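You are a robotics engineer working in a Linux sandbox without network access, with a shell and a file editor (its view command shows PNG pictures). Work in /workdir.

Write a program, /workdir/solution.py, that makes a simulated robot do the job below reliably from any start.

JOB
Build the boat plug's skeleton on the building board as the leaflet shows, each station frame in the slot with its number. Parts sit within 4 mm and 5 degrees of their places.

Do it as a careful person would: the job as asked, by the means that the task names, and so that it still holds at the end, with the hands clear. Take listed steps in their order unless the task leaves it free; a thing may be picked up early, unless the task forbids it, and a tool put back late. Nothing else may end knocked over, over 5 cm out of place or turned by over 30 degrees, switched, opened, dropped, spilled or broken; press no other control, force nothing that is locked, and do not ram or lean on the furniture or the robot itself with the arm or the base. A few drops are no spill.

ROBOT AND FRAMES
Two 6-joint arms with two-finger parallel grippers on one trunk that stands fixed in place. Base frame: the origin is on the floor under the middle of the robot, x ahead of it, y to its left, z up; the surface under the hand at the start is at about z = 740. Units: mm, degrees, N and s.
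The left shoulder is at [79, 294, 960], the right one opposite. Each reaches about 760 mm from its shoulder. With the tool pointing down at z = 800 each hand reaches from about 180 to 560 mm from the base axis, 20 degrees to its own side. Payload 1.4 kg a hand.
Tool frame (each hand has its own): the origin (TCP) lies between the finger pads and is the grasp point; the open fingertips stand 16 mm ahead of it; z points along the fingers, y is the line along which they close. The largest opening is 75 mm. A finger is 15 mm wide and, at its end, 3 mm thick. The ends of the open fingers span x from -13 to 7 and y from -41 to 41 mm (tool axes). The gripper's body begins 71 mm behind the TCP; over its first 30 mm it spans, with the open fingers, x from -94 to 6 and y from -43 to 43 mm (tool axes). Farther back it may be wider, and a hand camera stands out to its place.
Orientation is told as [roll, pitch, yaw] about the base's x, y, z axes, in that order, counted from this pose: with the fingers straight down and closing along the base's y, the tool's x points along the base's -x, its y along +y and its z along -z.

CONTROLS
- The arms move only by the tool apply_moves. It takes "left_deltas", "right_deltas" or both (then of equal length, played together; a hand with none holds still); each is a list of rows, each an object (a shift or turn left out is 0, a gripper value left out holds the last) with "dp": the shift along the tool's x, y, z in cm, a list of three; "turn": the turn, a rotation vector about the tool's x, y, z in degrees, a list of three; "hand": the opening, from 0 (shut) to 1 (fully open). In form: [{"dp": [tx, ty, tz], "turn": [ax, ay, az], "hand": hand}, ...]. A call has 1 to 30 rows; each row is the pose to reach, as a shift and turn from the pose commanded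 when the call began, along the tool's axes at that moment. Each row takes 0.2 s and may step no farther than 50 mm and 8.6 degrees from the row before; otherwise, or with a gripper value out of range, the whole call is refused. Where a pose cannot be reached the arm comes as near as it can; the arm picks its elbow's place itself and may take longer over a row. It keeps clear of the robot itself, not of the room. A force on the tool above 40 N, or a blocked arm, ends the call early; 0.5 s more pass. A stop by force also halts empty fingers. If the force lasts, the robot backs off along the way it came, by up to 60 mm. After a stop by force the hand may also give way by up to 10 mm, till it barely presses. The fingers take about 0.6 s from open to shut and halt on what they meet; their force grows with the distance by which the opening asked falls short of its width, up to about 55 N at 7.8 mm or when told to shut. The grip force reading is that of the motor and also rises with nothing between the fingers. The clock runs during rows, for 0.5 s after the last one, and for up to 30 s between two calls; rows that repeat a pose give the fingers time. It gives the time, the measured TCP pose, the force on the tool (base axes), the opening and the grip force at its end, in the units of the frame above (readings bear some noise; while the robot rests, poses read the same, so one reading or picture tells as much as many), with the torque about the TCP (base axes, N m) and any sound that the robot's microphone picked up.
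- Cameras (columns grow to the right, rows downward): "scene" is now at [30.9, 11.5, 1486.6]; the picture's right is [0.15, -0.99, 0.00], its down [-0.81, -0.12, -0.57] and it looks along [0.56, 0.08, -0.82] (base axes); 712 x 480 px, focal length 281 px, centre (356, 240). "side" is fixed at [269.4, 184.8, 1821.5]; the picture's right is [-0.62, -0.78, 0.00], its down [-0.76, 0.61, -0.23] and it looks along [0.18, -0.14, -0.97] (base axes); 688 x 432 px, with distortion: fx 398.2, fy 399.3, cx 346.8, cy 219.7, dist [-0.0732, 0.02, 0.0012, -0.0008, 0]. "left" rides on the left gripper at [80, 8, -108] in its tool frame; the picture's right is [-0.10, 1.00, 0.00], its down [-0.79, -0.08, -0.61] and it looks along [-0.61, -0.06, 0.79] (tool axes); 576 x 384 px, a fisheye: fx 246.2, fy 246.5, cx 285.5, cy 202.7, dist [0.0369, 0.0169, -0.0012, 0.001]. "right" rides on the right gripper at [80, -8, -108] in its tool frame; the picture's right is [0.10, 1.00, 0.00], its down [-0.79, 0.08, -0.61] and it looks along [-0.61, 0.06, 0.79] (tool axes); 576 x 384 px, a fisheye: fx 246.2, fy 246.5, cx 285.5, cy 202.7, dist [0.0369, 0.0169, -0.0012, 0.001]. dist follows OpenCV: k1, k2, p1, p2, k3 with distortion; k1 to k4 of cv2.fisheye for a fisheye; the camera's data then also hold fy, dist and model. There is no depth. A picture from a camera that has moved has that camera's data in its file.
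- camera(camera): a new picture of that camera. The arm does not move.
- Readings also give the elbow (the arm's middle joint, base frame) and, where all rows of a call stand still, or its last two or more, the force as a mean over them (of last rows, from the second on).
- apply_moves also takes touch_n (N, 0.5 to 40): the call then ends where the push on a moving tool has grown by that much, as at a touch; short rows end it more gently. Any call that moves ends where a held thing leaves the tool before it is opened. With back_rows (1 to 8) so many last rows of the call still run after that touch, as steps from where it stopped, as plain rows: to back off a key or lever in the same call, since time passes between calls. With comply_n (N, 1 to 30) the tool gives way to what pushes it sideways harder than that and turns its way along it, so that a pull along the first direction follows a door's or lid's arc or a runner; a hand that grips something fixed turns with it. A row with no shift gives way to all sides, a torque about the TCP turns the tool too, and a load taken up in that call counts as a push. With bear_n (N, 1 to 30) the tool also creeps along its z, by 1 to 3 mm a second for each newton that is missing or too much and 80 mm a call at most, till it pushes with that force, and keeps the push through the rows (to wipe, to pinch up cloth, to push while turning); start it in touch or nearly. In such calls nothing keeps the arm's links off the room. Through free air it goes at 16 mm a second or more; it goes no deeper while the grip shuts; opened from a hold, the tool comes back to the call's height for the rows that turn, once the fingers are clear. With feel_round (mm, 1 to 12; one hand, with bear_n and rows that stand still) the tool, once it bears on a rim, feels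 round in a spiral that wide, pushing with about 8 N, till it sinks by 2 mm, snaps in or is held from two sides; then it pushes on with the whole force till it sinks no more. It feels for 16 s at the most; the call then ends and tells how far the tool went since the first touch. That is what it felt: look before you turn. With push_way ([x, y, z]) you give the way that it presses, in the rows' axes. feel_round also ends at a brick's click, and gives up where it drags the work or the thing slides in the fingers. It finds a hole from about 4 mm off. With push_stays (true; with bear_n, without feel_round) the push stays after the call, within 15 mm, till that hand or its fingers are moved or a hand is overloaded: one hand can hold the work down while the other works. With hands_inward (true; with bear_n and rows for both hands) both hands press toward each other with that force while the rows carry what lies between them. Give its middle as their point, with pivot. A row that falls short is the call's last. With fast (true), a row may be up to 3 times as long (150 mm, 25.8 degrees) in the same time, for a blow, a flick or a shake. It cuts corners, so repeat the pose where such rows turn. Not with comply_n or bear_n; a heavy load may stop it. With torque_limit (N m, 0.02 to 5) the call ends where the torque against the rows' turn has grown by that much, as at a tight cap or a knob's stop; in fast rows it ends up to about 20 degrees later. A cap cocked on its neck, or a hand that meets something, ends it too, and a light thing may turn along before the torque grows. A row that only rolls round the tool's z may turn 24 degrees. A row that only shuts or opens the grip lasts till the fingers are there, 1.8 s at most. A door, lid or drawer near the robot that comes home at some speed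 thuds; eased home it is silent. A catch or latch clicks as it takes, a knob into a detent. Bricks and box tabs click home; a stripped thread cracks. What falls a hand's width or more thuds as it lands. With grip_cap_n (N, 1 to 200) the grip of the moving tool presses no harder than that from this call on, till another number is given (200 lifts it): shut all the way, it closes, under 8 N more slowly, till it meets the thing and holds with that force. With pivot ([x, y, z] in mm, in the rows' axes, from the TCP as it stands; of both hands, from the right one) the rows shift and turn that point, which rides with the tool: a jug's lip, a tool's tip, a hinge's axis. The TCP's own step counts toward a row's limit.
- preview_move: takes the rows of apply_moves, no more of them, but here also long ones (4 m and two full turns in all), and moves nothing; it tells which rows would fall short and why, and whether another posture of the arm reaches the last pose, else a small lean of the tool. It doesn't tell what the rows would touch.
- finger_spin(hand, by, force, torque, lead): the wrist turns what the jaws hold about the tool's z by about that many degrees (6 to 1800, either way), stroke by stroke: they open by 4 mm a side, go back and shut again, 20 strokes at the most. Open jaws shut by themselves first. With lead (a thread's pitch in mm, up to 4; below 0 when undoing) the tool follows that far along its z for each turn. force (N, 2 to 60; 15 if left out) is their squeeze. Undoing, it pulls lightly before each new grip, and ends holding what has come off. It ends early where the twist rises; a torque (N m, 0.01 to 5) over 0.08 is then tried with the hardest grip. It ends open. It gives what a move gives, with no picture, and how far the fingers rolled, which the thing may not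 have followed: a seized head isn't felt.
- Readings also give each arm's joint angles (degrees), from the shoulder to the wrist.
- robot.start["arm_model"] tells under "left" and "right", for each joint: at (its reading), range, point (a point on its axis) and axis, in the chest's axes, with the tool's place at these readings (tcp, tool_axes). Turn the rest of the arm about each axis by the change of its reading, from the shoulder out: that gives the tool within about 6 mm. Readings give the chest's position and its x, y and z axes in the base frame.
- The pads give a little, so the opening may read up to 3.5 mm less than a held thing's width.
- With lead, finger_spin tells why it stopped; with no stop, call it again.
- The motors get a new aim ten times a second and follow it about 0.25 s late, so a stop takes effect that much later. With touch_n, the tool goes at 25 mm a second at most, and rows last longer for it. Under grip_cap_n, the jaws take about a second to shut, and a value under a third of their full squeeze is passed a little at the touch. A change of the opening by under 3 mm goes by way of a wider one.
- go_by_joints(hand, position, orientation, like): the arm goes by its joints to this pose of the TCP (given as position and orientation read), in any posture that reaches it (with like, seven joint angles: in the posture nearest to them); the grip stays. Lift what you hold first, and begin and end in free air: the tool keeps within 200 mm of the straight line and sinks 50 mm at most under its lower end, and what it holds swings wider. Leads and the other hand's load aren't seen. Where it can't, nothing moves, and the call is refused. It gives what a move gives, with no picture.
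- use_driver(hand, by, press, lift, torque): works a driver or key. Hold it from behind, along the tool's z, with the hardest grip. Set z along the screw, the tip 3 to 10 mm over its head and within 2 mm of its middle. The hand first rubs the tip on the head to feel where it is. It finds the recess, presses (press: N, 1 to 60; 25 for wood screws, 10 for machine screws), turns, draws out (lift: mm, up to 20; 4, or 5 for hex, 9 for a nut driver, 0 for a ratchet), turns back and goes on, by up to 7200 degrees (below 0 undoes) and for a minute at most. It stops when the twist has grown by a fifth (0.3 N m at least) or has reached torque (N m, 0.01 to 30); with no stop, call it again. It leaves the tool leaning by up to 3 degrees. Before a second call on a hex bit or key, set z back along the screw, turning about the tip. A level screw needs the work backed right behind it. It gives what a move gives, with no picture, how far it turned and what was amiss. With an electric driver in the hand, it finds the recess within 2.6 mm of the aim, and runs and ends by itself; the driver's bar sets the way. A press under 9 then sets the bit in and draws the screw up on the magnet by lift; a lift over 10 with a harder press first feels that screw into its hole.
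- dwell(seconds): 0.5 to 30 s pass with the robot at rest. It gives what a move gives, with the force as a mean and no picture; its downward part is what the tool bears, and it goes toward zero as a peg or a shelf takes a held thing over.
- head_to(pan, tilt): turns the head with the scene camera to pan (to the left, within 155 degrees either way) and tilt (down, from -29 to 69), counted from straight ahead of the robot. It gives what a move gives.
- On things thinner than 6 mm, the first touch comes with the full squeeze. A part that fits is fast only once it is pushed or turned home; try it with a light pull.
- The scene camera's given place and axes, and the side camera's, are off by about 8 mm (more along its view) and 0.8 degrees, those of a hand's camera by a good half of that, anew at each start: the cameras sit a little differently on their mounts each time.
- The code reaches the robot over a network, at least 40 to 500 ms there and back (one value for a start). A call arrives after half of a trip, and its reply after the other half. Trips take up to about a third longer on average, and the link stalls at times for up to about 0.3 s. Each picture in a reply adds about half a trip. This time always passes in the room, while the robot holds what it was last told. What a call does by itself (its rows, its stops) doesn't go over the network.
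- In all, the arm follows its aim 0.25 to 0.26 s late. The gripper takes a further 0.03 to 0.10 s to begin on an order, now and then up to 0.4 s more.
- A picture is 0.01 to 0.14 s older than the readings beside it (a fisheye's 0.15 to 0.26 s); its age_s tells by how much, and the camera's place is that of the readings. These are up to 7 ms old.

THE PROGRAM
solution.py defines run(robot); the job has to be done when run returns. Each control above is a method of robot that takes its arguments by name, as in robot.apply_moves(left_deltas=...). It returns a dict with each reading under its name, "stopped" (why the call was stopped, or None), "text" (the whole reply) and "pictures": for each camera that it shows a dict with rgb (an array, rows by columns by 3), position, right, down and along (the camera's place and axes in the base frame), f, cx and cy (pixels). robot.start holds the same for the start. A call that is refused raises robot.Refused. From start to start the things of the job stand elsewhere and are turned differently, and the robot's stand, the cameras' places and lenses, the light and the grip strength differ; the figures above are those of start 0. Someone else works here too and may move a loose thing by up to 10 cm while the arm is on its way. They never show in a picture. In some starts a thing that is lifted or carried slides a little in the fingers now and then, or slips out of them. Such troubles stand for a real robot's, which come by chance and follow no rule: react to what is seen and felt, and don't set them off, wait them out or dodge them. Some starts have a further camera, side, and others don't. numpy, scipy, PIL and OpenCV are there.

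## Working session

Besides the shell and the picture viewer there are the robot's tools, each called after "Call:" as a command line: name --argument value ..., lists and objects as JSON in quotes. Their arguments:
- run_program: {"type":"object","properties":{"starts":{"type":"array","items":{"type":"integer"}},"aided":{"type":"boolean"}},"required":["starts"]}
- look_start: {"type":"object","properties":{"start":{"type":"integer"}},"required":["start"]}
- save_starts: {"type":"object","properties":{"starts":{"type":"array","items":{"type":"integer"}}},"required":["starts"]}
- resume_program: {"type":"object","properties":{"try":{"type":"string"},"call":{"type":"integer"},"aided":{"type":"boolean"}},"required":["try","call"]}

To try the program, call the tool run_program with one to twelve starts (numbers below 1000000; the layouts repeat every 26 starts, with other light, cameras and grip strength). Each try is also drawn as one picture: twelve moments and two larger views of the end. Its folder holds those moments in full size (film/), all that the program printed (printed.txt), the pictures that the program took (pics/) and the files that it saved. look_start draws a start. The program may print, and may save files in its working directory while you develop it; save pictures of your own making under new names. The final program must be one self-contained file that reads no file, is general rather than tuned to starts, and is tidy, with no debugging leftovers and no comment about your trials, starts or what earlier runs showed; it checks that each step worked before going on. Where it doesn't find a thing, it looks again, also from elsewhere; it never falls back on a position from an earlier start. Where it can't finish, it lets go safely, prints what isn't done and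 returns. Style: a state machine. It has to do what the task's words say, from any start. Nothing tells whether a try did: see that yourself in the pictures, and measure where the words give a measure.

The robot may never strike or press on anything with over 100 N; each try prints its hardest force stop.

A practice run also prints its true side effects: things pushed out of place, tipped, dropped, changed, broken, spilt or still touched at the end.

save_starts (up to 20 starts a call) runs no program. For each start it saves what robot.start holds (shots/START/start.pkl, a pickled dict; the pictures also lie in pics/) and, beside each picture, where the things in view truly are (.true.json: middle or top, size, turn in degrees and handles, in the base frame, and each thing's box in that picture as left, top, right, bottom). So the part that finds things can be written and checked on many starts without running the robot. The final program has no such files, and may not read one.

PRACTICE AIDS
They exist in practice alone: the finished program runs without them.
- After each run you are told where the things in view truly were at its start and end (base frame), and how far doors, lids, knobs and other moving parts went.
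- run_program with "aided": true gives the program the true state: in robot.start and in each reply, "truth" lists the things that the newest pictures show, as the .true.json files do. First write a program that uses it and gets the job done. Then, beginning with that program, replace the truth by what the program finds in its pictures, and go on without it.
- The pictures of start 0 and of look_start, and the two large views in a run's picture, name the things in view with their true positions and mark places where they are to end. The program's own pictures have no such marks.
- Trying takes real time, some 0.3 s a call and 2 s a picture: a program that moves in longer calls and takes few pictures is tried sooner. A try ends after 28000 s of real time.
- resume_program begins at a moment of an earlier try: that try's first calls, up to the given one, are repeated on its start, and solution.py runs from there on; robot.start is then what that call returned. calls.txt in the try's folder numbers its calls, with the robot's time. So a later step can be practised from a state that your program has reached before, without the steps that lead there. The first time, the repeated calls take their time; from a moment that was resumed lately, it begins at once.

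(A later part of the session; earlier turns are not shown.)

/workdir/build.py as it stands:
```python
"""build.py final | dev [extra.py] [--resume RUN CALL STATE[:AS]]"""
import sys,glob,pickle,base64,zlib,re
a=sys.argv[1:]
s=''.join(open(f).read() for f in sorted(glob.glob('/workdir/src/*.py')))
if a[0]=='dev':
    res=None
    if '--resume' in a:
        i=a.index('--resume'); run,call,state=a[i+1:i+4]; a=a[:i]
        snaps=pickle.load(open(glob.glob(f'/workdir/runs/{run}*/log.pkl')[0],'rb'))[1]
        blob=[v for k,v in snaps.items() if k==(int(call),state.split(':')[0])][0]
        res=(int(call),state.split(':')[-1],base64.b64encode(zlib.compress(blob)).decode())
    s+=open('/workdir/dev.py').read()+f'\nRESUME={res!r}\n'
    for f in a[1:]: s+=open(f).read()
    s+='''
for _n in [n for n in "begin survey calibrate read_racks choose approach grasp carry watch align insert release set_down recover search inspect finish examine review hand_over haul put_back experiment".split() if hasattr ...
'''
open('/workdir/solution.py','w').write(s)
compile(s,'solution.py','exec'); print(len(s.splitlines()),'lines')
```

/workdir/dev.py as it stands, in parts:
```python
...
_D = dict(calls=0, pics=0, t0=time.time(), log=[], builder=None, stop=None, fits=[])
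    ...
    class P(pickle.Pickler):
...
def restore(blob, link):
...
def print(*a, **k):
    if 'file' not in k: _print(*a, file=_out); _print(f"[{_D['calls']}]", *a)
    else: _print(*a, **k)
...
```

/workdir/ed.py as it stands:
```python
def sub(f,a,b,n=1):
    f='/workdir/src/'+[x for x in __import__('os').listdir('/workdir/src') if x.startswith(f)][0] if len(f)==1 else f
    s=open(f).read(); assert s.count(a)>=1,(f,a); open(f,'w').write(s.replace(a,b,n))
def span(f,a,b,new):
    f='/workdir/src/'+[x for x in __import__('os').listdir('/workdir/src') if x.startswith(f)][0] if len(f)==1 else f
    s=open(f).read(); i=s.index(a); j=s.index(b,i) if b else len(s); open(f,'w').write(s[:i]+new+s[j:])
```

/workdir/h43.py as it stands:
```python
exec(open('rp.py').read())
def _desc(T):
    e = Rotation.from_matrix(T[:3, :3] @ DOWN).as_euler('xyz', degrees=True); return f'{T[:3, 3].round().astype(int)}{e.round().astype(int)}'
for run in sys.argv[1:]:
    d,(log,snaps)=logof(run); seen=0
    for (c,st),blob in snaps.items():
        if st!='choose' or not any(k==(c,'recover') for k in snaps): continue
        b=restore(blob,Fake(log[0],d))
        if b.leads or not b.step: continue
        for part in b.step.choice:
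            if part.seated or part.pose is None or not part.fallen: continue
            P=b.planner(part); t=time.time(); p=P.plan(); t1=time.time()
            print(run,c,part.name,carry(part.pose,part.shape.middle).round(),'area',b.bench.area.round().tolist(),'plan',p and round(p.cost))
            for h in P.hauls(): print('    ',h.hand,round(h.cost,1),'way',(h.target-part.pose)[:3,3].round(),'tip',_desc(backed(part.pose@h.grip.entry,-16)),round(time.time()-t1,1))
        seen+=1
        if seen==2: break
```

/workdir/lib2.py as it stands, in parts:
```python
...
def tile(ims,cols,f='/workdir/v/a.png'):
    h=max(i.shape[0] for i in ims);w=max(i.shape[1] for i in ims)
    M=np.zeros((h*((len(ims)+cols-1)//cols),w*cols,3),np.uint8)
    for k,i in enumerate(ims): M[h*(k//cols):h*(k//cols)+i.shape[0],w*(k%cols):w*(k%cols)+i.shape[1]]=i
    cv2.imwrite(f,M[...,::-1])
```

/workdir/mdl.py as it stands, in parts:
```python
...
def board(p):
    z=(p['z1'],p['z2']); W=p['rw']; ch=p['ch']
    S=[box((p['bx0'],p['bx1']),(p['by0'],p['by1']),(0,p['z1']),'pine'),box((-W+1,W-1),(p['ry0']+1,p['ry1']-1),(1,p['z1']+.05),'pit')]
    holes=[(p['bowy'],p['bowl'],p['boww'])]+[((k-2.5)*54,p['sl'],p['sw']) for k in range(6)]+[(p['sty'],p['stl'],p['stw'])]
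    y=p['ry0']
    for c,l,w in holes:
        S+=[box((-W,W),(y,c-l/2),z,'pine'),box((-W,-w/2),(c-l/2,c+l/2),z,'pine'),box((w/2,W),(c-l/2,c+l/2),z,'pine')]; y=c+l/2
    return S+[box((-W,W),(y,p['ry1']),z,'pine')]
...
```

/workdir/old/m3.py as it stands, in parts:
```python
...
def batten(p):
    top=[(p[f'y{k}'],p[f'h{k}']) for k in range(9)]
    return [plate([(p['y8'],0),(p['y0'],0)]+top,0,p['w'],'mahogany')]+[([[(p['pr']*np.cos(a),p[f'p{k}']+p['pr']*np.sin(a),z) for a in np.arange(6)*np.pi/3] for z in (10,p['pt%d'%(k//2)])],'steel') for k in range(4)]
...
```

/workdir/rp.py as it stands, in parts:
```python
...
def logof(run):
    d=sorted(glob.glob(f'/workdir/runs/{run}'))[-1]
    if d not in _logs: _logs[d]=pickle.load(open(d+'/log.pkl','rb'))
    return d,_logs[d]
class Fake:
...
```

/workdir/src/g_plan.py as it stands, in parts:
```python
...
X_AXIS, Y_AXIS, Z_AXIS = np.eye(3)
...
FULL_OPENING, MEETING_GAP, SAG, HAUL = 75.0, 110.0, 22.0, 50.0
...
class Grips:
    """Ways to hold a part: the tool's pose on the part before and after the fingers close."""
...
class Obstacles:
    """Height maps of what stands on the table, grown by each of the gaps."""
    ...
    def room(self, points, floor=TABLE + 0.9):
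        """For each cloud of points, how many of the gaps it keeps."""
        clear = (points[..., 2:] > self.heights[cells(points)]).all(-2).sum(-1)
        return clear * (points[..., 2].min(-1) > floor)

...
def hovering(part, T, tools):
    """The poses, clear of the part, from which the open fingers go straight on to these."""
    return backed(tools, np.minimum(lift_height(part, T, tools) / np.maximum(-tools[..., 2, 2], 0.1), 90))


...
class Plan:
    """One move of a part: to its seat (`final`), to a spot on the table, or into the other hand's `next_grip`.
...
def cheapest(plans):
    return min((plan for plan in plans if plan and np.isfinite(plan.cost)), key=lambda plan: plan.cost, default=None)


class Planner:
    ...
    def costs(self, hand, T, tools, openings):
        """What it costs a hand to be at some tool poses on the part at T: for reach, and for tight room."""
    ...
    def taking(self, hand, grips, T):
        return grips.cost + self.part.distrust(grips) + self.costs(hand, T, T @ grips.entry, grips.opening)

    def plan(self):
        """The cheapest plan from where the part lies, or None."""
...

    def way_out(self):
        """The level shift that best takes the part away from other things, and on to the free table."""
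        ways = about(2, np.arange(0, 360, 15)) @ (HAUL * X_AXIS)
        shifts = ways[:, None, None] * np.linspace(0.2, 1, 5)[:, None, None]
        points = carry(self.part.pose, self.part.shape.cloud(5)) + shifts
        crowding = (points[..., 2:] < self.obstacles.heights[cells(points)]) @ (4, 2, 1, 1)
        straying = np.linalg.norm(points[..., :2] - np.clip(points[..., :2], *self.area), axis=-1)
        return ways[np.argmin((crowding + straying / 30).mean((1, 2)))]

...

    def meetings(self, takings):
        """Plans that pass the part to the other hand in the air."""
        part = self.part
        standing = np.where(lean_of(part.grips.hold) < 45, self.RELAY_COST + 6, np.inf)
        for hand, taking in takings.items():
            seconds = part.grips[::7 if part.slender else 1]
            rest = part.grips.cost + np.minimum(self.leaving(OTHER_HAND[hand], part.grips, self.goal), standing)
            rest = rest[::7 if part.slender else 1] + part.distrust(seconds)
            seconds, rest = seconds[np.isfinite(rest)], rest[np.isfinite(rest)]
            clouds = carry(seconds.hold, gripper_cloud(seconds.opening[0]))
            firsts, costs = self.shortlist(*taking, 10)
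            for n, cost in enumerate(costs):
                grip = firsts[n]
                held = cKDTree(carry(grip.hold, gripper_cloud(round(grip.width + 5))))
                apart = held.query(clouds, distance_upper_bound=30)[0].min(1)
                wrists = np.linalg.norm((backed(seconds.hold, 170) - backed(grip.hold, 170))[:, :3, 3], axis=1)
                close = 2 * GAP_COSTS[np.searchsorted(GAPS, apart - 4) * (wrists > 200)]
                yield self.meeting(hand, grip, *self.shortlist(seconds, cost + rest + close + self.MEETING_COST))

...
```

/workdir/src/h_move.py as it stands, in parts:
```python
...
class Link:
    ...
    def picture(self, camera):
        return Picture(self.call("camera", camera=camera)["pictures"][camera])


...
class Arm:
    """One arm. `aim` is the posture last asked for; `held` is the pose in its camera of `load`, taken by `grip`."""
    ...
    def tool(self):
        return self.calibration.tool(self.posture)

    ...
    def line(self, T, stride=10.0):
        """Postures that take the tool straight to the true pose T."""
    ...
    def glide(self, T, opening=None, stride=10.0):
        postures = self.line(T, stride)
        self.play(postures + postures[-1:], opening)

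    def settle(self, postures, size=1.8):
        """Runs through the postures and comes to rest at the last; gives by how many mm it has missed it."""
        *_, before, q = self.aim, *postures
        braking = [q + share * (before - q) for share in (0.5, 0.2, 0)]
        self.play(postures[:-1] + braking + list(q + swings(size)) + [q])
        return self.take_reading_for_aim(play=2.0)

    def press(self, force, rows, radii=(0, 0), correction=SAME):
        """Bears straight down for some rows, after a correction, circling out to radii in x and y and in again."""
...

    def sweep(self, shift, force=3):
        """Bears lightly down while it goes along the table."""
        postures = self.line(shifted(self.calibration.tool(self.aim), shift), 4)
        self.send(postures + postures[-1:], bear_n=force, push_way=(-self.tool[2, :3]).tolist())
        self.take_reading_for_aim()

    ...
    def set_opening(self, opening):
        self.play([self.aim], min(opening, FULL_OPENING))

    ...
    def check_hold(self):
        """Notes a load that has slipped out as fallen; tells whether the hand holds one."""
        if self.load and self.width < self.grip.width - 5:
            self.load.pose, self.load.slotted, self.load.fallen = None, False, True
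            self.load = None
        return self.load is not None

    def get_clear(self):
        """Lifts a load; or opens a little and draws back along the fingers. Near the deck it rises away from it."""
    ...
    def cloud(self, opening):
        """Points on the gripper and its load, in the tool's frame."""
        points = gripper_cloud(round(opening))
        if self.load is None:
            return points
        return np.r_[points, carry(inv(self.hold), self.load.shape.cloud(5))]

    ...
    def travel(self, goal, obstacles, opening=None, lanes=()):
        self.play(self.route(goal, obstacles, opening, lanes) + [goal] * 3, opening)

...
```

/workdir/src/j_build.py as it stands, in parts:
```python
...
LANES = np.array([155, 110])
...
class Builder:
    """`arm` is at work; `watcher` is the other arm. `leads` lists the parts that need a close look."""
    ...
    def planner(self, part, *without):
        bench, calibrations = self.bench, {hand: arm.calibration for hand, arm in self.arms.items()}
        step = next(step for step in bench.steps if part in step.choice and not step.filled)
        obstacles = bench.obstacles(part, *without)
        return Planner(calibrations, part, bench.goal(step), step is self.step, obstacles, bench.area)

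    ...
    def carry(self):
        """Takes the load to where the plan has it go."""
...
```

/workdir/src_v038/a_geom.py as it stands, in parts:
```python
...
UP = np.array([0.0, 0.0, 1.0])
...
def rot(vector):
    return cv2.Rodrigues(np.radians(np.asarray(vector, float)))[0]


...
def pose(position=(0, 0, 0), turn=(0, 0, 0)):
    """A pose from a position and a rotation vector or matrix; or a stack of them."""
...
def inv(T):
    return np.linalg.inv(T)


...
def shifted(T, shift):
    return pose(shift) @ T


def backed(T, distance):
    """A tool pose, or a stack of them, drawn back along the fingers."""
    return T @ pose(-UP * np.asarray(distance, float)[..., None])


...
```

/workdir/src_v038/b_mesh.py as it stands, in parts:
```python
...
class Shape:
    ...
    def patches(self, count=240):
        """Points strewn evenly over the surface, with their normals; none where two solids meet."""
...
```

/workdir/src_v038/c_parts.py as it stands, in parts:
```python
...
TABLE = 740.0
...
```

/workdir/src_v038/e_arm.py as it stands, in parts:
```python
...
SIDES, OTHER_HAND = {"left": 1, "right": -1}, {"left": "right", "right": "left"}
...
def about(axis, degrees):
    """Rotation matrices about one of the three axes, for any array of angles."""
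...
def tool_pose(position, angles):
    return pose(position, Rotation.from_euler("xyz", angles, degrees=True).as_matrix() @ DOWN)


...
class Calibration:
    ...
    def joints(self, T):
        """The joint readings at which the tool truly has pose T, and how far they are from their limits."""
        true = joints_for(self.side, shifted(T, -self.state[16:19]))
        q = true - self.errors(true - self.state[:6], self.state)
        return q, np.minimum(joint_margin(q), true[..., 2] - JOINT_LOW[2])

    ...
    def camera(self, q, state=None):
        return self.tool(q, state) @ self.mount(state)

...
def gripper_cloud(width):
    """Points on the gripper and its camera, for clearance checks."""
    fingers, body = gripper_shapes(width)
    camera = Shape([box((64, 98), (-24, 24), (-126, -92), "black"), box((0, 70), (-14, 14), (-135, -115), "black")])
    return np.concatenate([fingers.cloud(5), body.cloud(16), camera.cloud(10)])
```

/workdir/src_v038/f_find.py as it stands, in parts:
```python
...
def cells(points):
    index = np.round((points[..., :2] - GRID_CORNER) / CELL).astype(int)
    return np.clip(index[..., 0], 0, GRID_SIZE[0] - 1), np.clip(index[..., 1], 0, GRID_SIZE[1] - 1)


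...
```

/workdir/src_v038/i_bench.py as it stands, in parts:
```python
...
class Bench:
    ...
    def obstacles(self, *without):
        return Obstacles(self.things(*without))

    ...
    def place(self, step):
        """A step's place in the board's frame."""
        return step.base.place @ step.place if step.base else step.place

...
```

```bash
cd /workdir; cat h40.py | head -20; grep -E "^\[|PINPOINT|plan |settle.*F|STOPPED" runs/040_start90/dev.txt | cut -c1-200 | head -60; python3 h40.py 040_start90 batten | head -30;  python3 h40.py 034_start90 stringer 380 580 | tail -12; python3 h40.py 040_start90 stringer | tail
```

```text
exec(open('rp.py').read())
def track(run,key,lo=0,hi=9999):
    d,(log,snaps)=logof(run); last=None
    for e in log:
        now=sorted((tuple(t['centre']),t['yaw'],t['tilt']) for t in e['truth'] or [] if key in t['name'])
        if now and now!=last and lo<=e['call']<=hi:
            st=max(k for k in snaps if k[0]<e['call']); print(' ',e['call'],e['cam'],st[1],now)
        last=now or last
if __name__=='__main__':
    a=sys.argv[1:]
    track(a[0],a[1],*map(int,a[2:]))
[573] t=1213 choose  cpu=3 real=3
    plan keel batten right 1.1 RELAY [425 -72 776][ -9 -16  98] [375 -72 776][ -9 -16  98]
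[573] t=1213 approach keel batten cpu=6 real=6
[575] t=1224 haul keel batten cpu=7 real=18
    settle right dq [ 0.05 -0.14  0.02  0.16  0.11 -0.02] d [-0.36 -0.15  0.78] F [-1.3, -0.7, 0.7]
[580] t=1238 recover keel batten cpu=7 real=32
[582] t=1240 survey  cpu=7 real=35
[593] t=1255 calibrate  cpu=10 real=57
[593] t=1255 read_racks  cpu=10 real=57
[593] t=1255 choose  cpu=10 real=57
[593] t=1255 examine  cpu=10 real=57
    PINPOINT keel batten 17 144 best [0.75 0.74 0.56 0.41] (array([442.98, -43.46, 755.48]), array([-0.87, -0.  ,  0.5 ]), 'TRUTH keel bat est-true [ 0.1 -0.1  0.5] tilt 60 60.3 yaw 0.2')
[605] t=1277 choose  cpu=29 real=106
[605] t=1277 search  cpu=29 real=106
[605] t=1277 choose  cpu=29 real=106
[605] t=1277 review  cpu=29 real=106
[607] t=1298 choose  cpu=29 real=126
    plan keel batten right 4.3 RELAY [431 -56 782][-20  -3  96] [381 -56 782][-20  -3  96]
[607] t=1298 approach keel batten cpu=31 real=128
[609] t=1305 haul keel batten cpu=31 real=137
    settle right dq [ 0.03  0.11 -0.31  0.32  0.03  0.17] d [0.12 0.38 0.27] F [-0.4, -0.7, -0.2]
[614] t=1318 recover keel batten cpu=31 real=149
[616] t=1321 survey  cpu=31 real=152
[627] t=1336 calibrate  cpu=34 real=174
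[627] t=1336 read_racks  cpu=34 real=174
[627] t=1336 choose  cpu=34 real=174
[627] t=1336 examine  cpu=34 real=174
    PINPOINT keel batten 17 144 best [0.53 0.52 0.47 0.47] (array([443.41, -48.76, 755.08]), array([-1.  , -0.  , -0.01]), 'TRUTH keel bat est-true [ 0.6 -5.4  0.1] tilt 60 90.5 yaw -0.2')
[636] t=1357 choose  cpu=53 real=220
[636] t=1357 search  cpu=53 real=220
[636] t=1357 choose  cpu=53 real=220
[636] t=1357 review  cpu=53 real=220
[638] t=1379 choose  cpu=53 real=239
    plan keel batten right 68.2 PASS [271 177 833][-38 -41 -39] [ 427 -188  767][ -1  30 -92] [388 -37 896][ 58   0 -32]
[638] t=1379 approach keel batten cpu=56 real=242
[641] t=1388 grasp keel batten cpu=56 real=252
    settle right dq [ 0.06 -0.06  0.13  0.    0.21  0.  ] d [-0.83 -0.06 -0.47] F [-0.4, -0.6, -1.5]
[646] t=1397 recover keel batten cpu=61 real=271
[647] t=1403 put_back keel batten cpu=61 real=285
    replan right 13.0 RELAY [ 313 -101  762][  0  30 105]
[648] t=1403 carry keel batten cpu=65 real=290
[652] t=1421 set_down keel batten cpu=65 real=319
    settle right dq [-0.06 -0.02  0.09  0.73  0.13  0.11] d [-1.2  -2.73  1.49] F [0.9, 0.1, -1.0]
[655] t=1428 release keel batten cpu=65 real=330
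[657] t=1431 recover keel batten cpu=65 real=333
[659] t=1434 survey  cpu=65 real=337
[670] t=1448 calibrate  cpu=68 real=357
[670] t=1448 read_racks  cpu=68 real=357
[670] t=1448 choose  cpu=68 real=357
[670] t=1448 examine  cpu=68 real=357
    PINPOINT keel batten 17 144 best [0.89 0.89 0.89 0.71] (array([ 345.54, -242.08,  746.84]), array([-1.,  0.,  0.]), 'TRUTH keel bat est-true [-0.8  1.   0.8] tilt 90 89.9 yaw 0.4')
[682] t=1469 choose  cpu=82 real=396
[682] t=1469 search  cpu=82 real=396
[682] t=1469 choose  cpu=82 real=396
[682] t=1469 review  cpu=82 real=396
[693] t=1504 choose  cpu=84 real=435
[693] t=1504 examine  cpu=84 real=435
    PINPOINT stringer 8 144 best [0.87 0.55 0.52 0.52] (array([491.4 , -64.38, 816.6 ]), array([ 0.11, -0.03,  0.99]), 'TRUTH curved s est-true [0.6 0.1 0.6] tilt 6 6.4 yaw 0.2')
[707] t=1530 choose  cpu=103 real=486
    plan stringer right 20.4 final [ 486 -125  826][  7 -27  96] [ 480 -121  816][  0 -25  99]
  575 right choose [((453.0, -33.0, 755.0), -92.0, 60)]
  646 right grasp [((448.0, -34.0, 778.0), -89.0, 85)]
  648 right put_back [((448.0, -37.0, 791.0), -88.0, 92)]
  653 right set_down [((350.0, -228.0, 773.0), 107.0, 92)]
  664 scene survey [((357.0, -233.0, 746.0), 108.0, 90)]
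  750 left grasp [((358.0, -232.0, 778.0), 109.0, 90)]
  753 left hand_over [((362.0, 75.0, 945.0), -167.0, 49)]
  756 right hand_over [((362.0, 76.0, 945.0), -167.0, 49)]
  758 right hand_over [((362.0, 76.0, 945.0), -166.0, 49)]
  767 right hand_over [((362.0, 76.0, 944.0), -166.0, 49)]
  773 right align [((538.0, -52.0, 872.0), -90.0, 1)]
  777 right insert [((540.0, -49.0, 831.0), -90.0, 0)]
  781 left inspect [((540.0, -48.0, 831.0), -90.0, 0)]
  448 right grasp [((307.0, -66.0, 791.0), -91.0, 0), ((369.0, -50.0, 747.0), -90.0, 0)]
  453 right align [((369.0, -50.0, 747.0), -90.0, 0), ((581.0, -51.0, 850.0), -93.0, 1)]
  457 right insert [((369.0, -50.0, 747.0), -90.0, 0), ((583.0, -53.0, 806.0), -93.0, 0)]
  460 right insert [((369.0, -50.0, 747.0), -90.0, 0), ((584.0, -48.0, 806.0), -93.0, 0)]
  489 right grasp [((369.0, -51.0, 786.0), -91.0, 0), ((584.0, -48.0, 806.0), -93.0, 0)]
  496 right align [((495.0, -51.0, 850.0), 93.0, 0), ((584.0, -48.0, 806.0), -93.0, 0)]
  500 right insert [((491.0, -50.0, 824.0), 94.0, 2), ((582.0, -49.0, 809.0), -93.0, 3)]
  503 right insert [((498.0, -53.0, 806.0), 93.0, 1), ((583.0, -49.0, 806.0), -93.0, 0)]
  507 left inspect [((498.0, -53.0, 806.0), 93.0, 0), ((583.0, -49.0, 806.0), -93.0, 0)]
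  575 right choose [((498.0, -53.0, 806.0), 93.0, 0), ((583.0, -49.0, 806.0), -93.0, 0)]
  646 right grasp [((498.0, -53.0, 809.0), 93.0, 2), ((584.0, -49.0, 806.0), -93.0, 0)]
  648 right put_back [((501.0, -54.0, 814.0), 93.0, 6), ((586.0, -49.0, 805.0), -93.0, 6)]
  653 right set_down [((501.0, -54.0, 816.0), 93.0, 6), ((587.0, -50.0, 807.0), -93.0, 7)]
  715 right grasp [((498.0, -52.0, 849.0), 93.0, 3), ((583.0, -49.0, 806.0), -93.0, 0)]
  720 right align [((493.0, -41.0, 850.0), 92.0, 2), ((583.0, -49.0, 806.0), -93.0, 0)]
  724 right insert [((497.0, -48.0, 807.0), 92.0, 1), ((583.0, -48.0, 806.0), -93.0, 0)]
  728 left inspect [((497.0, -48.0, 806.0), 92.0, 0), ((583.0, -48.0, 806.0), -93.0, 0)]
  777 right insert [((497.0, -48.0, 806.0), 93.0, 0), ((582.0, -48.0, 806.0), -93.0, 0)]
  781 left inspect [((497.0, -47.0, 806.0), 93.0, 0), ((582.0, -47.0, 806.0), -93.0, 0)]
```

```bash
cd /workdir
cat > xh.py <<'E'

def _probe(arm, label, key):
    arm.link.picture(arm.hand)
    tr = [(t['centre'], t['yaw'], t['tilt']) for t in _D['log'][-1]['truth'] or [] if key in t['name']]
    print(label, 'tip', backed(arm.tool, -16)[:3, 3].round(1), 'aim', backed(arm.calibration.tool(arm.aim), -16)[:3, 3].round(1), 'F', arm.link.readings[arm.hand + '_ft_force'], tr)
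def _haul(self):
    arm, part = self.arm, self.plan.part
    key = part.name.split()[-1]
    entry, way = part.pose @ self.plan.grip.entry, carry(self.plan.target - part.pose, part.shape.middle)
    arm.glide(hovering(part, part.pose, entry))
    for force in (3, 8):
        arm.settle(arm.line(entry), size=1.4); _probe(arm, 'entry', key)
        arm.press(2, 5); _probe(arm, 'pressed', key)
        for k in range(2):
            arm.sweep(way * (0.3, 0.3, 0), force); _probe(arm, 'swept', key)
        arm.glide(shifted(arm.tool, 30 * UP)); arm.glide(hovering(part, part.pose, entry))
    raise Halt
Builder.haul = _haul
E
python3 build.py dev xh.py --resume 034_start90 573 choose
```

```text
2709 lines
```

Call:
resume_program --try "034_start90" --call 573 --aided true

```text
start 90: the program ran to its end; ended at 1344 s after 60 calls; force stops 0; side effects: none; picture: runs/041_start90/film.png
truly, at the start (base frame, mm): first station frame middle [540.0, -395.0, 782.0], turned -90.0 degrees; second station frame middle [540.0, 245.0, 786.0], turned -90.0 degrees; third station frame middle [540.0, -445.0, 789.0], turned -90.0 degrees; fourth station frame middle [540.0, 345.0, 789.0], turned -90.0 degrees; fifth station frame middle [540.0, -345.0, 788.0], turned -90.0 degrees; sixth station frame middle [540.0, 295.0, 784.0], turned -90.0 degrees; stern block middle [396.0, 316.0, 773.0], turned -19.0 degrees; bow block middle [390.0, -529.0, 773.0], turned -68.0 degrees; curved stringer middle [369.0, -50.0, 747.0], turned -90.0 degrees; curved stringer middle [307.0, -66.0, 747.0], turned -91.0 degrees; keel fin middle [347.0, -403.0, 767.0], turned -99.0 degrees; rudder middle [421.0, 188.0, 761.0], turned -6.0 degrees; keel batten middle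 [434.0, -32.0, 760.0], turned -93.0 degrees
truly, at the end (base frame, mm): first station frame middle [540.0, 85.0, 791.0], turned -90.0 degrees; second station frame middle [540.0, 31.0, 795.0], turned -90.0 degrees; third station frame middle [540.0, -23.0, 798.0], turned -90.0 degrees; fourth station frame middle [540.0, -77.0, 798.0], turned -90.0 degrees; fifth station frame middle [540.0, -131.0, 797.0], turned -90.0 degrees; sixth station frame middle [540.0, -184.0, 793.0], turned -90.0 degrees; stern block middle [540.0, 134.0, 791.0], turned -90.0 degrees; bow block middle [540.0, -243.0, 791.0], turned -90.0 degrees; curved stringer middle [498.0, -53.0, 806.0], turned 93.0 degrees; curved stringer middle [583.0, -49.0, 806.0], turned -93.0 degrees; keel fin middle [289.0, -400.0, 746.0], turned -77.0 degrees; rudder middle [421.0, 188.0, 761.0], turned -6.0 degrees; keel batten middle [426.0, -35.0, 760.0], turned -94.0 degrees; leaflet middle [800.0, -73.0, 873.0], turned -76.0 degrees
[585] Setback: the fingers do not get round the keel batten.
[615] entry tip [429.2 -54.8 765.9] aim [429.  -55.1 765.7] F [-1.9, -1.7, -0.1] [([447.0, -36.0, 754.0], -94.0, 66)]
[617] pressed tip [429.4 -54.6 762.1] aim [429.4 -54.6 762.1] F [-2.5, -2.0, 0.4] [([447.0, -36.0, 754.0], -94.0, 66)]
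[619] swept tip [413.6 -56.9 753.2] aim [413.6 -56.8 753.2] F [1.7, 0.6, 0.0] [([447.0, -36.0, 754.0], -94.0, 66)]
[621] swept tip [398.3 -56.5 745.2] aim [398.4 -56.4 745.1] F [0.6, 1.2, -0.3] [([447.0, -36.0, 754.0], -94.0, 65)]
[625] entry tip [431.  -52.3 766.8] aim [430.6 -52.9 766.5] F [-0.3, -0.6, 0.2] [([447.0, -36.0, 754.0], -94.0, 65)]
[627] pressed tip [431.  -52.3 763.9] aim [430.9 -52.4 763.9] F [-1.5, -1.5, 1.4] [([447.0, -36.0, 754.0], -94.0, 65)]
[629] swept tip [419.7 -54.9 754.2] aim [419.3 -54.6 754.1] F [0.2, 2.0, 7.0] [([447.0, -36.0, 754.0], -94.0, 65)]
[631] swept tip [400.6 -55.2 743.2] aim [400.6 -55.  743.1] F [-0.5, -0.1, -1.2] [([426.0, -35.0, 760.0], -94.0, 0)]
[633] calls 633 pics 21 real 179
```

```bash
cd /workdir; python3 - <<'E'
exec(open('ed.py').read())
span('g','    def way_out(self):','    def meetings(self, takings):','''    def crowding(self, ways):
        """What it costs to slide the part by each of some shifts: for coming near things, or off the free table."""
        shifts = ways[:, None, None] * np.linspace(0.2, 1, 5)[:, None, None]
        points = carry(self.part.pose, self.part.shape.cloud(5)) + shifts
        near = (points[..., 2:] < self.obstacles.heights[cells(points)]) @ (40, 20, 10, 10)
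        astray = np.linalg.norm(points[..., :2] - np.clip(points[..., :2], *self.area), axis=-1)
        return (near + astray / 3).mean((1, 2))

    def hauls(self):
        """Plans that slide the part into the open, the fingertips set down behind it or, less surely, on top of it."""
        shape, T, headings = self.part.shape, self.part.pose, about(2, np.arange(0, 360, 15)) @ X_AXIS
        points, normals = carry(T, shape.patches()[0]), shape.patches()[1] @ T[:3, :3].T
        on_top, facing = normals[:, 2:] > 0.75, normals @ headings.T
        cost = self.crowding(HAUL * headings) + 12 * facing + np.where(on_top, 12, np.where(facing < -0.5, 0, np.inf))
        cost += np.abs((points - points.mean(0)) @ np.cross(UP, headings).T) * 12 / np.linalg.norm(shape.high)
        rng = np.random.default_rng(0)
        spots = rng.choice(np.flatnonzero(np.isfinite(cost.min(1)) & (normals[:, 2] > -0.5)), 6000)
        tips = (points + 7 * np.where(on_top, UP, normals))[spots]
        tools = backed(tool_pose(tips, rng.uniform((-35, -50, -100), (35, 25, 100), (len(tips), 3))), 16)
        free = Obstacles([(shape, T)]).room(carry(tools, gripper_cloud(0))) > 0
        holds, spots = inv(T) @ tools[free], spots[free]
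        grips = Grips(holds, holds, np.zeros(len(holds)), np.zeros(len(holds)), cost.min(1)[spots])
        targets = shifted(np.tile(T, (len(spots), 1, 1)), HAUL * headings[cost.argmin(1)[spots]])
        for hand in SIDES if free.any() else ():
            total = self.taking(hand, grips, T) + self.costs(hand, T, targets @ holds, grips.opening)
            yield Plan(total.min(), hand, self.part, grips[total.argmin()], targets[total.argmin()])

''')
sub('h','def sweep(self, shift, force=3):','def sweep(self, shift, force=5):')
E
grep -n -A5 "^def shifted\|^def pose" src/a_geom.py
cat >> h43.py <<'E'
# synthetic: fin as in 103, on the finished skeleton of a logged run
d,(log,snaps)=logof('030_start38'); key=[k for k in snaps if k[1]=='approach'][-1]
b=restore(snaps[key],Fake(log[0],d)); part=b.plan.part; X=b.bench.board[0,3]; Y=b.bench.board[1,3]
for sgn in (1,-1):
    R=rot([0,0,-8])@rot([0,70,0])@rot([0,0,90-90*sgn]); T=pose(np.zeros(3),R); T[:3,3]=np.array([X-103,Y+11,755])-R@part.shape.middle
    part.pose,part.fallen=T,True; P=b.planner(part); p=P.plan(); t1=time.time()
    print(part.name,carry(T,part.shape.middle).round(),'low',carry(T,part.shape.vertices)[:,2].min().round(1),'plan',p and p.cost)
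    for h in P.hauls(): print('    ',h.hand,round(h.cost,1),'way',(h.target-part.pose)[:3,3].round(),'tip',_desc(backed(part.pose@h.grip.entry,-16)),backed(h.grip.entry,-16)[:3,3].round(),round(time.time()-t1,1))
E
sed -i "s/'tip',_desc(backed(part.pose@h.grip.entry,-16)),round/'tip',_desc(backed(part.pose@h.grip.entry,-16)),backed(h.grip.entry,-16)[:3,3].round(),round/" h43.py; python3 h43.py 032_start79 032_start83 034_start90
```

```text
41:def pose(position=(0, 0, 0), turn=(0, 0, 0)):
42-    """A pose from a position and a rotation vector or matrix; or a stack of them."""
43-    T = np.zeros(np.shape(position)[:-1] + (4, 4))
44-    T[..., :3, :3] = rot(turn) if np.ndim(turn) == 1 else turn
45-    T[..., :3, 3] = position
46-    T[..., 3, 3] = 1
--
71:def shifted(T, shift):
72-    return pose(shift) @ T
73-
74-
75-def backed(T, distance):
76-    """A tool pose, or a stack of them, drawn back along the fingers."""
032_start79 453 stringer [448.  38. 759.] area [[271.0, -475.0], [593.0, 433.0]] plan 67
     left 12.9 way [-13. -48.   0.] tip [440 210 778][ -7 -16  28] [-29. 172.   0.] 1.3
     right 16.1 way [-13.  48.   0.] tip [ 448 -135  773][ 27 -24  19] [ -30. -172.    6.] 1.6
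032_start79 466 stringer [449.  38. 759.] area [[271.0, -475.0], [593.0, 433.0]] plan 67
     left 12.7 way [-13. -48.   0.] tip [439 210 778][ 10 -12  34] [-29. 172.   0.] 1.6
     right 16.4 way [-13.  48.   0.] tip [ 449 -135  772][ 27 -24  19] [ -30. -172.    6.] 2.0
032_start83 90 bow block [ 299. -354.  771.] area [[221.0, -415.0], [542.0, 489.0]] plan None
     left inf way [ 35. -35.   0.] tip [ 292 -313  794][  9 -18 -40] [35. 24. 33.] 0.7
     right -11.3 way [-43.  25.   0.] tip [ 328 -370  775][-3  2 72] [ -4. -27.  61.] 1.2
032_start83 106 bow block [ 300. -355.  769.] area [[221.0, -415.0], [542.0, 489.0]] plan None
     left inf way [ 35. -35.   0.] tip [ 293 -314  792][  9 -18 -40] [35. 24. 33.] 0.7
     right -11.1 way [-25.  43.   0.] tip [ 313 -383  783][ 7 -6 32] [-20. -13.  59.] 1.3
034_start90 573 keel batten [443. -69. 751.] area [[271.0, -611.0], [590.0, 376.0]] plan None
     left 9.6 way [-48. -13.   0.] tip [449  74 756][ 15 -24 -96] [   5. -144.   24.] 1.4
     right 3.5 way [-48.  13.   0.] tip [ 448 -148  753][-14  -5  81] [-0. 79. 28.] 2.3
034_start90 596 keel batten [443. -43. 755.] area [[271.0, -611.0], [590.0, 376.0]] plan None
     left 5.1 way [-13. -48.   0.] tip [437 131 746][-15 -18   9] [  2. 174.   6.] 1.5
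     right 1.8 way [-48.  13.   0.] tip [ 446 -138  764][-33  -9  96] [ -4. -94.  30.] 2.4
fin [437. -31. 755.] low 740.0 plan None
     left -0.9 way [-25. -43.   0.] tip [453  10 763][ -2 -30 -34] [-4. 43. 39.] 1.6
     right -2.2 way [-25.  43.   0.] tip [431 -67 760][ -3 -21  52] [ -5. -36.  28.] 2.8
fin [437. -31. 755.] low 740.0 plan None
     left -1.5 way [-13. -48.   0.] tip [425  14 752][ -3 -21 -22] [  3. -43.   9.] 1.6
     right -1.5 way [-13. -48.   0.] tip [425  14 752][ -3 -21 -22] [  3. -43.   9.] 2.5
```

```bash
cd /workdir; python3 - <<'E'
exec(open('ed.py').read())
sub('g','''        near = (points[..., 2:] < self.obstacles.heights[cells(points)]) @ (40, 20, 10, 10)
''','''        near = (points[..., 2:] < self.obstacles.heights[cells(points)]).sum(-1)
''')
sub('g','''        return (near + astray / 3).mean((1, 2))
''','''        return (25 * near + astray / 3).mean((1, 2)) + 5 * near[:, -1].max(1)
''')
sub('g','np.where(facing < -0.5, 0, np.inf)','np.where(facing < -0.6, 0, np.inf)')
E
python3 h43.py 032_start79 034_start90
cat > xh.py <<'E'

# drops the load at the board's edge again and again; hauls it once (forced), then lets the program take it
MOST_SETBACKS, MOST_MOVES = 200, 400
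def _tr(b, part):
    return [(t['centre'], t['yaw'], t['tilt']) for t in _D['log'][-1]['truth'] or [] if part.name.split()[-1] in t['name']]
_carry, _choose, _examine = Builder.carry, Builder.choose, Builder.examine
def _dropping_carry(self):
    plan, arm = self.plan, self.arm
    rng = _D.setdefault('rng', np.random.default_rng(SEED))
    if not plan.final: return _carry(self)
    _D['cycles'] = _D.get('cycles', 0) + 1
    if _D['cycles'] > CYCLES or time.time() - _D['t0'] > LIMIT: raise Halt
    T = shifted(plan.target, (0, rng.uniform(-40, 40), 0))
    m = carry(T, plan.part.shape.middle)
    T = shifted(T, (self.bench.board[0, 3] - rng.uniform(*OFF) - m[0], 0, TABLE + HEIGHT - T[2, 3]))
    arm.travel(arm.calibration.joints(T @ arm.hold)[0], self.bench.obstacles(), lanes=self.bench.board[0, 3] - LANES)
    arm.set_opening(arm.width + 6); arm.set_opening(0); arm.check_hold(); arm.get_clear()
    plan.part.pose = shifted(T, (-20, 0, -HEIGHT)); self.leads.append(plan.part); _D['force'] = FORCE
    print('CYCLE', _D['cycles'], 'dropped', plan.part.name, 'real', round(time.time() - _D['t0']))
    return self.examine
def _ex(self):
    part = self.leads[0]; r = _examine(self)
    print('  lies', _tr(self, part), None if part.pose is None else carry(part.pose, part.shape.middle).round(), part.fallen)
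    return r
def _ch(self):
    if _D.get('force') and not self.leads and self.plan.part.pose is not None and self.plan.part.fallen:
        _D['force'] = False; P = self.planner(self.plan.part); g = P.plan(); h = cheapest(P.hauls())
        print('  grip plan', g and round(g.cost), 'haul', h and (h.hand, round(h.cost), (h.target - h.part.pose)[:3, 3].round(), backed(h.grip.entry, -16)[:3, 3].round()))
        if h: self.plan = h; return self.approach
    return _choose(self)
_recover = Builder.recover
def _rec(self):
    r = _recover(self); self.searched = self.reviewed = True
    if r == self.survey and self.leads: return self.examine
    self.searched = r != self.survey
    return r
Builder.carry, Builder.choose, Builder.examine, Builder.recover = _dropping_carry, _ch, _ex, _rec
E
echo "SEED, CYCLES, LIMIT, OFF, HEIGHT, FORCE = 1, 4, 600, (84, 100), 75, True" > xh1.py
grep -E "^\[.* carry (fin|keel|rudder)" runs/034_start9[0-5]/dev.txt runs/030_start38/dev.txt | cut -c1-100; ls -d runs/03[3-7]*| tail -3
```

```text
032_start79 453 stringer [448.  38. 759.] area [[271.0, -475.0], [593.0, 433.0]] plan 67
     left 50.0 way [-13. -48.   0.] tip [440 210 778][ -7 -16  28] [-29. 172.   0.] 1.2
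     right 53.9 way [-13.  48.   0.] tip [ 448 -135  773][ 27 -24  19] [ -30. -172.    6.] 1.5
032_start79 466 stringer [449.  38. 759.] area [[271.0, -475.0], [593.0, 433.0]] plan 67
     left 50.0 way [-13. -48.   0.] tip [439 210 778][ 10 -12  34] [-29. 172.   0.] 1.6
     right 54.3 way [-13.  48.   0.] tip [ 449 -135  772][ 27 -24  19] [ -30. -172.    6.] 2.1
034_start90 573 keel batten [443. -69. 751.] area [[271.0, -611.0], [590.0, 376.0]] plan None
     left 11.2 way [-48. -13.   0.] tip [449  74 756][ 15 -24 -96] [   5. -144.   24.] 1.7
     right 5.1 way [-48.  13.   0.] tip [ 448 -148  753][-14  -5  81] [-0. 79. 28.] 2.8
034_start90 596 keel batten [443. -43. 755.] area [[271.0, -611.0], [590.0, 376.0]] plan None
     left 9.8 way [-35. -35.   0.] tip [437 131 746][-15 -18   9] [  2. 174.   6.] 1.4
     right 3.5 way [-48.  13.   0.] tip [ 446 -138  764][-33  -9  96] [ -4. -94.  30.] 2.1
fin [437. -31. 755.] low 740.0 plan None
     left 2.7 way [-35. -35.   0.] tip [453  10 763][ -2 -30 -34] [-4. 43. 39.] 1.4
     right 1.0 way [-35.  35.   0.] tip [431 -67 760][ -3 -21  52] [ -5. -36.  28.] 2.5
fin [437. -31. 755.] low 740.0 plan None
     left 0.5 way [-35. -35.   0.] tip [440   5 760][ -1 -23 -40] [  6. -36.  27.] 1.7
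     right 0.5 way [-35. -35.   0.] tip [440   5 760][ -1 -23 -40] [  6. -36.  27.] 2.7
runs/034_start92/dev.txt:[607] t=1257 carry keel batten cpu=156 real=1655
runs/034_start92/dev.txt:[641] t=1322 carry rudder cpu=160 real=1759
runs/034_start92/dev.txt:[655] t=1356 carry rudder cpu=161 real=1801
runs/034_start92/dev.txt:[685] t=1417 carry fin cpu=164 real=1873
runs/034_start94/dev.txt:[410] t=812 carry keel batten cpu=69 real=1094
runs/034_start94/dev.txt:[455] t=915 carry keel batten cpu=93 real=1215
runs/034_start94/dev.txt:[486] t=972 carry rudder cpu=96 real=1300
runs/034_start94/dev.txt:[537] t=1077 carry rudder cpu=118 real=1435
runs/034_start94/dev.txt:[572] t=1146 carry fin cpu=121 real=1554
runs/034_start95/dev.txt:[378] t=858 carry keel batten cpu=120 real=1183
runs/034_start95/dev.txt:[414] t=930 carry rudder cpu=124 real=1307
runs/034_start95/dev.txt:[463] t=1040 carry rudder cpu=147 real=1453
runs/034_start95/dev.txt:[495] t=1110 carry fin cpu=154 real=1558
runs/034_start95/dev.txt:[547] t=1232 carry fin cpu=181 real=1704
runs/034_start95/dev.txt:[614] t=1381 carry fin cpu=197 real=1929
runs/030_start38/dev.txt:[455] t=945 carry keel batten cpu=92 real=1353
runs/030_start38/dev.txt:[505] t=1045 carry rudder cpu=98 real=1540
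runs/030_start38/dev.txt:[533] t=1100 carry fin cpu=101 real=1619
runs/030_start38/dev.txt:[537] t=1104 carry fin cpu=104 real=1629
runs/030_start38/dev.txt:[553] t=1147 carry fin cpu=105 real=1679
runs/035_start93
runs/036_start93
runs/037_start93
```

```bash
cd /workdir; echo "SEED, CYCLES, LIMIT, OFF, HEIGHT, FORCE = 1, 3, 560, (84, 96), 62, True" > xh1.py; python3 build.py dev xh.py xh1.py --resume 034_start90 573 choose
```

```text
2728 lines
```

Call:
resume_program --try "034_start90" --call 573 --aided true

```text
start 90: the program crashed; ended at 1656 s after 166 calls; force stops 0; side effects: none; picture: runs/042_start90/film.png
truly, at the start (base frame, mm): first station frame middle [540.0, -395.0, 782.0], turned -90.0 degrees; second station frame middle [540.0, 245.0, 786.0], turned -90.0 degrees; third station frame middle [540.0, -445.0, 789.0], turned -90.0 degrees; fourth station frame middle [540.0, 345.0, 789.0], turned -90.0 degrees; fifth station frame middle [540.0, -345.0, 788.0], turned -90.0 degrees; sixth station frame middle [540.0, 295.0, 784.0], turned -90.0 degrees; stern block middle [396.0, 316.0, 773.0], turned -19.0 degrees; bow block middle [390.0, -529.0, 773.0], turned -68.0 degrees; curved stringer middle [369.0, -50.0, 747.0], turned -90.0 degrees; curved stringer middle [307.0, -66.0, 747.0], turned -91.0 degrees; keel fin middle [347.0, -403.0, 767.0], turned -99.0 degrees; rudder middle [421.0, 188.0, 761.0], turned -6.0 degrees; keel batten middle [434.0, -32.0, 760.0], turned -93.0 degrees
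truly, at the end (base frame, mm): first station frame middle [540.0, 85.0, 791.0], turned -90.0 degrees; second station frame middle [540.0, 31.0, 795.0], turned -90.0 degrees; third station frame middle [540.0, -23.0, 798.0], turned -90.0 degrees; fourth station frame middle [540.0, -77.0, 798.0], turned -90.0 degrees; fifth station frame middle [540.0, -131.0, 797.0], turned -90.0 degrees; sixth station frame middle [540.0, -184.0, 793.0], turned -90.0 degrees; stern block middle [540.0, 134.0, 791.0], turned -90.0 degrees; bow block middle [540.0, -243.0, 791.0], turned -90.0 degrees; curved stringer middle [498.0, -53.0, 806.0], turned 93.0 degrees; curved stringer middle [583.0, -49.0, 806.0], turned -93.0 degrees; keel fin middle [289.0, -400.0, 746.0], turned -77.0 degrees; rudder middle [421.0, 188.0, 761.0], turned -6.0 degrees; keel batten middle [405.0, -60.0, 760.0], turned -101.0 degrees; leaflet middle [800.0, -73.0, 873.0], turned -76.0 degrees
[586] Setback: the keel batten had to be slid into the open.
[602]   lies [([449.0, -33.0, 754.0], -84.0, 63)] [439. -45. 754.] True
[613] Setback: the keel batten had to be slid into the open.
[630]   lies [([400.0, -45.0, 746.0], -86.0, 90)] [390. -56. 746.] True
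[663] CYCLE 1 dropped keel batten real 330
[671]   lies [([441.0, -51.0, 760.0], -90.0, 0)] [431. -62. 760.] False
[686] CYCLE 2 dropped keel batten real 420
[694]   lies [([445.0, -80.0, 760.0], -90.0, 0)] [434. -91. 760.] False
[706] CYCLE 3 dropped keel batten real 507
[718]   lies [([451.0, -64.0, 760.0], -90.0, 0)] [441. -74. 760.] False
[725] Setback: the keel batten had to be slid into the open.
[739]   lies [([405.0, -60.0, 760.0], -101.0, 0)] [395. -70. 760.] False
[739] calls 739 pics 38 real 640
Traceback (most recent call last):
  File "solution.py", line 2681, in run
    b.run(getattr(b, RESUME[1]) if RESUME else b.begin)
    ~~~~~^^^^^^^^^^^^^^^^^^^^^^^^^^^^^^^^^^^^^^^^^^^^^^
  File "solution.py", line 2098, in run
    state = state()
  File "solution.py", line 2670, in w
    return f(self)
  File "solution.py", line 2714, in _ch
    if _D.get('force') and not self.leads and self.plan.part.pose is not None and self.plan.part.fallen:
                                              ^^^^^^^^^^^^^^
AttributeError: 'NoneType' object has no attribute 'part'
```

```bash
cd /workdir; sed -i "s/if _D.get('force') and not self.leads and self.plan.part/if _D.get('force') and self.plan and not self.leads and self.plan.part/" xh.py
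sed -i "s/    print('  lies'/    if not part.fallen: _D['force'] = False\n    print('  lies'/" xh.py
awk '$1>=425 && $1<=470' runs/039_start103/calls.txt | awk '{printf "%s:%s ", $1, substr($4,1,3)}'; echo; grep -E "^\[.* (choose|approach|survey) (fin|rudder|)" runs/03[23]_start77/dev.txt | tail -8 | cut -c1-110
cat > xt.py <<'E'

# transplant: the bench of another run of this layout, with new arms
_restore = restore
def restore(blob, link):
    link.readings = dict(link.readings, pictures={h: link.robot.camera(camera=h)['pictures'][h] for h in SIDES})
    b = _restore(blob, link); link.arms = []
    b.arms = {hand: Arm(link, hand) for hand in SIDES}; b.arm, b.watcher = b.arms.values()
    b.plan, b.setbacks, b.leads, b.searched, b.reviewed = None, 0, [], False, True
    for st in b.bench.steps[:-1]:
        if not st.filled:
            st.filled = p = [p for p in st.choice if not p.seated][0]
            p.pose, p.seated, p.slotted, p.fallen, p.failed_entries = b.bench.board @ b.bench.place(st), True, False, False, []
    st = b.bench.steps[-1]; st.filled = None; p = st.choice[0]
    p.pose, p.seated, p.slotted, p.fallen, p.failed_entries = None, False, False, True, []
    return b
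E
```

```text
425:go_ 426:cam 427:app 428:cam 429:app 430:app 431:app 432:app 433:cam 434:app 435:app 436:app 437:app 438:app 439:go_ 440:app 441:app 442:go_ 443:cam 444:cam 445:app 446:cam 447:app 448:cam 449:app 450:cam 451:app 452:cam 453:app 454:go_ 455:app 456:app 457:cam 458:app 459:cam 460:app 461:cam 462:app 463:cam 464:app 465:app 466:go_ 467:app 468:app 469:cam 470:app 
runs/033_start77/dev.txt:[665] t=1543 choose rudder cpu=19 real=157
runs/033_start77/dev.txt:[665] t=1543 approach rudder cpu=19 real=157
runs/033_start77/dev.txt:[691] t=1603 survey rudder cpu=22 real=240
runs/033_start77/dev.txt:[698] t=1616 choose rudder cpu=23 real=249
runs/033_start77/dev.txt:[698] t=1616 approach fin cpu=23 real=249
runs/033_start77/dev.txt:[719] t=1660 survey fin cpu=25 real=304
runs/033_start77/dev.txt:[726] t=1673 choose fin cpu=25 real=315
runs/033_start77/dev.txt:[728] t=1678 choose fin cpu=26 real=320
```

```bash
cd /workdir; echo "SEED, CYCLES, LIMIT, OFF, HEIGHT, FORCE = 1, 4, 750, (78, 100), 70, True" > xh1.py; python3 build.py dev xt.py xh.py xh1.py --resume 033_start77 698 approach:survey
```

```text
2744 lines
```

Call:
resume_program --try "039_start103" --call 442 --aided true

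```text
start 103: the program ran to its end; ended at 1669 s after 362 calls; force stops 0; side effects: hull fin is still touched; picture: runs/043_start103/film.png
truly, at the start (base frame, mm): first station frame middle [540.0, -395.0, 782.0], turned -90.0 degrees; second station frame middle [540.0, 245.0, 786.0], turned -90.0 degrees; third station frame middle [540.0, -445.0, 789.0], turned -90.0 degrees; fourth station frame middle [540.0, 345.0, 789.0], turned -90.0 degrees; fifth station frame middle [540.0, -345.0, 788.0], turned -90.0 degrees; sixth station frame middle [540.0, 295.0, 784.0], turned -90.0 degrees; stern block middle [340.0, 245.0, 773.0], turned 35.0 degrees; bow block middle [393.0, -271.0, 773.0], turned -117.0 degrees; curved stringer middle [376.0, -20.0, 747.0], turned -89.0 degrees; curved stringer middle [312.0, -22.0, 747.0], turned -92.0 degrees; keel fin middle [349.0, -441.0, 767.0], turned -103.0 degrees; rudder middle [520.0, 409.0, 761.0], turned -113.0 degrees; keel batten middle [429.0, 10.0, 760.0], turned -91.0 degrees
truly, at the end (base frame, mm): first station frame middle [540.0, 85.0, 791.0], turned -90.0 degrees; second station frame middle [540.0, 31.0, 795.0], turned -90.0 degrees; third station frame middle [540.0, -23.0, 798.0], turned -90.0 degrees; fourth station frame middle [540.0, -77.0, 798.0], turned -90.0 degrees; fifth station frame middle [540.0, -131.0, 797.0], turned -90.0 degrees; sixth station frame middle [540.0, -185.0, 793.0], turned -90.0 degrees; stern block middle [540.0, 133.0, 791.0], turned -90.0 degrees; bow block middle [540.0, -243.0, 791.0], turned -90.0 degrees; curved stringer middle [498.0, -51.0, 806.0], turned 93.0 degrees; curved stringer middle [583.0, -50.0, 806.0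], turned -93.0 degrees; keel fin middle [403.0, 44.0, 896.0], turned -30.0 degrees; rudder middle [540.0, 94.0, 846.0], turned -90.0 degrees; keel batten middle [540.0, -49.0, 831.0], turned -90.0 degrees; leaflet middle [778.0, 62.0, 873.0], turned -91.0 degrees
[759]   lies [([437.0, -39.0, 755.0], -98.0, 69)] [439. -48. 756.] True
[767] Setback: the fin had to be slid into the open.
[778]   lies [([405.0, -21.0, 746.0], -93.0, 90)] [407. -31. 746.] True
[807] Setback: stopped in row 3 (right hand): the held thing left the tool.
[849]   lies [([384.0, -122.0, 746.0], 30.0, 90)] [ 387. -132.  747.] True
[894]   lies [([347.0, 111.0, 767.0], -90.0, 0)] [348. 101. 768.] False
[911] CYCLE 2 dropped fin real 504
[922]   lies [([383.0, -141.0, 746.0], -95.0, 90)] [ 385. -151.  747.] True
[922]   grip plan 48 haul ('right', -11, array([-50.,   0.,   0.]), array([ 5.,  5., -7.]))
[930] Setback: the fin had to be slid into the open.
[942]   lies [([335.0, -146.0, 746.0], -82.0, 90)] [ 337. -157.  747.] True
[975] CYCLE 3 dropped fin real 661
[986]   lies [([449.0, -78.0, 767.0], -94.0, 0)] [452. -88. 768.] False
[1001] CYCLE 4 dropped fin real 721
[1009]   lies [([370.0, -77.0, 746.0], -19.0, 90)] [373. -87. 747.] True
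[1009]   grip plan 47 haul ('right', -9, array([ 0., 50.,  0.]), array([-1., -4., 62.]))
[1017] Setback: the fin had to be slid into the open.
[1030]   lies [([373.0, -36.0, 746.0], -14.0, 90)] [375. -46. 747.] True
[1058] calls 1058 pics 96 real 867
```

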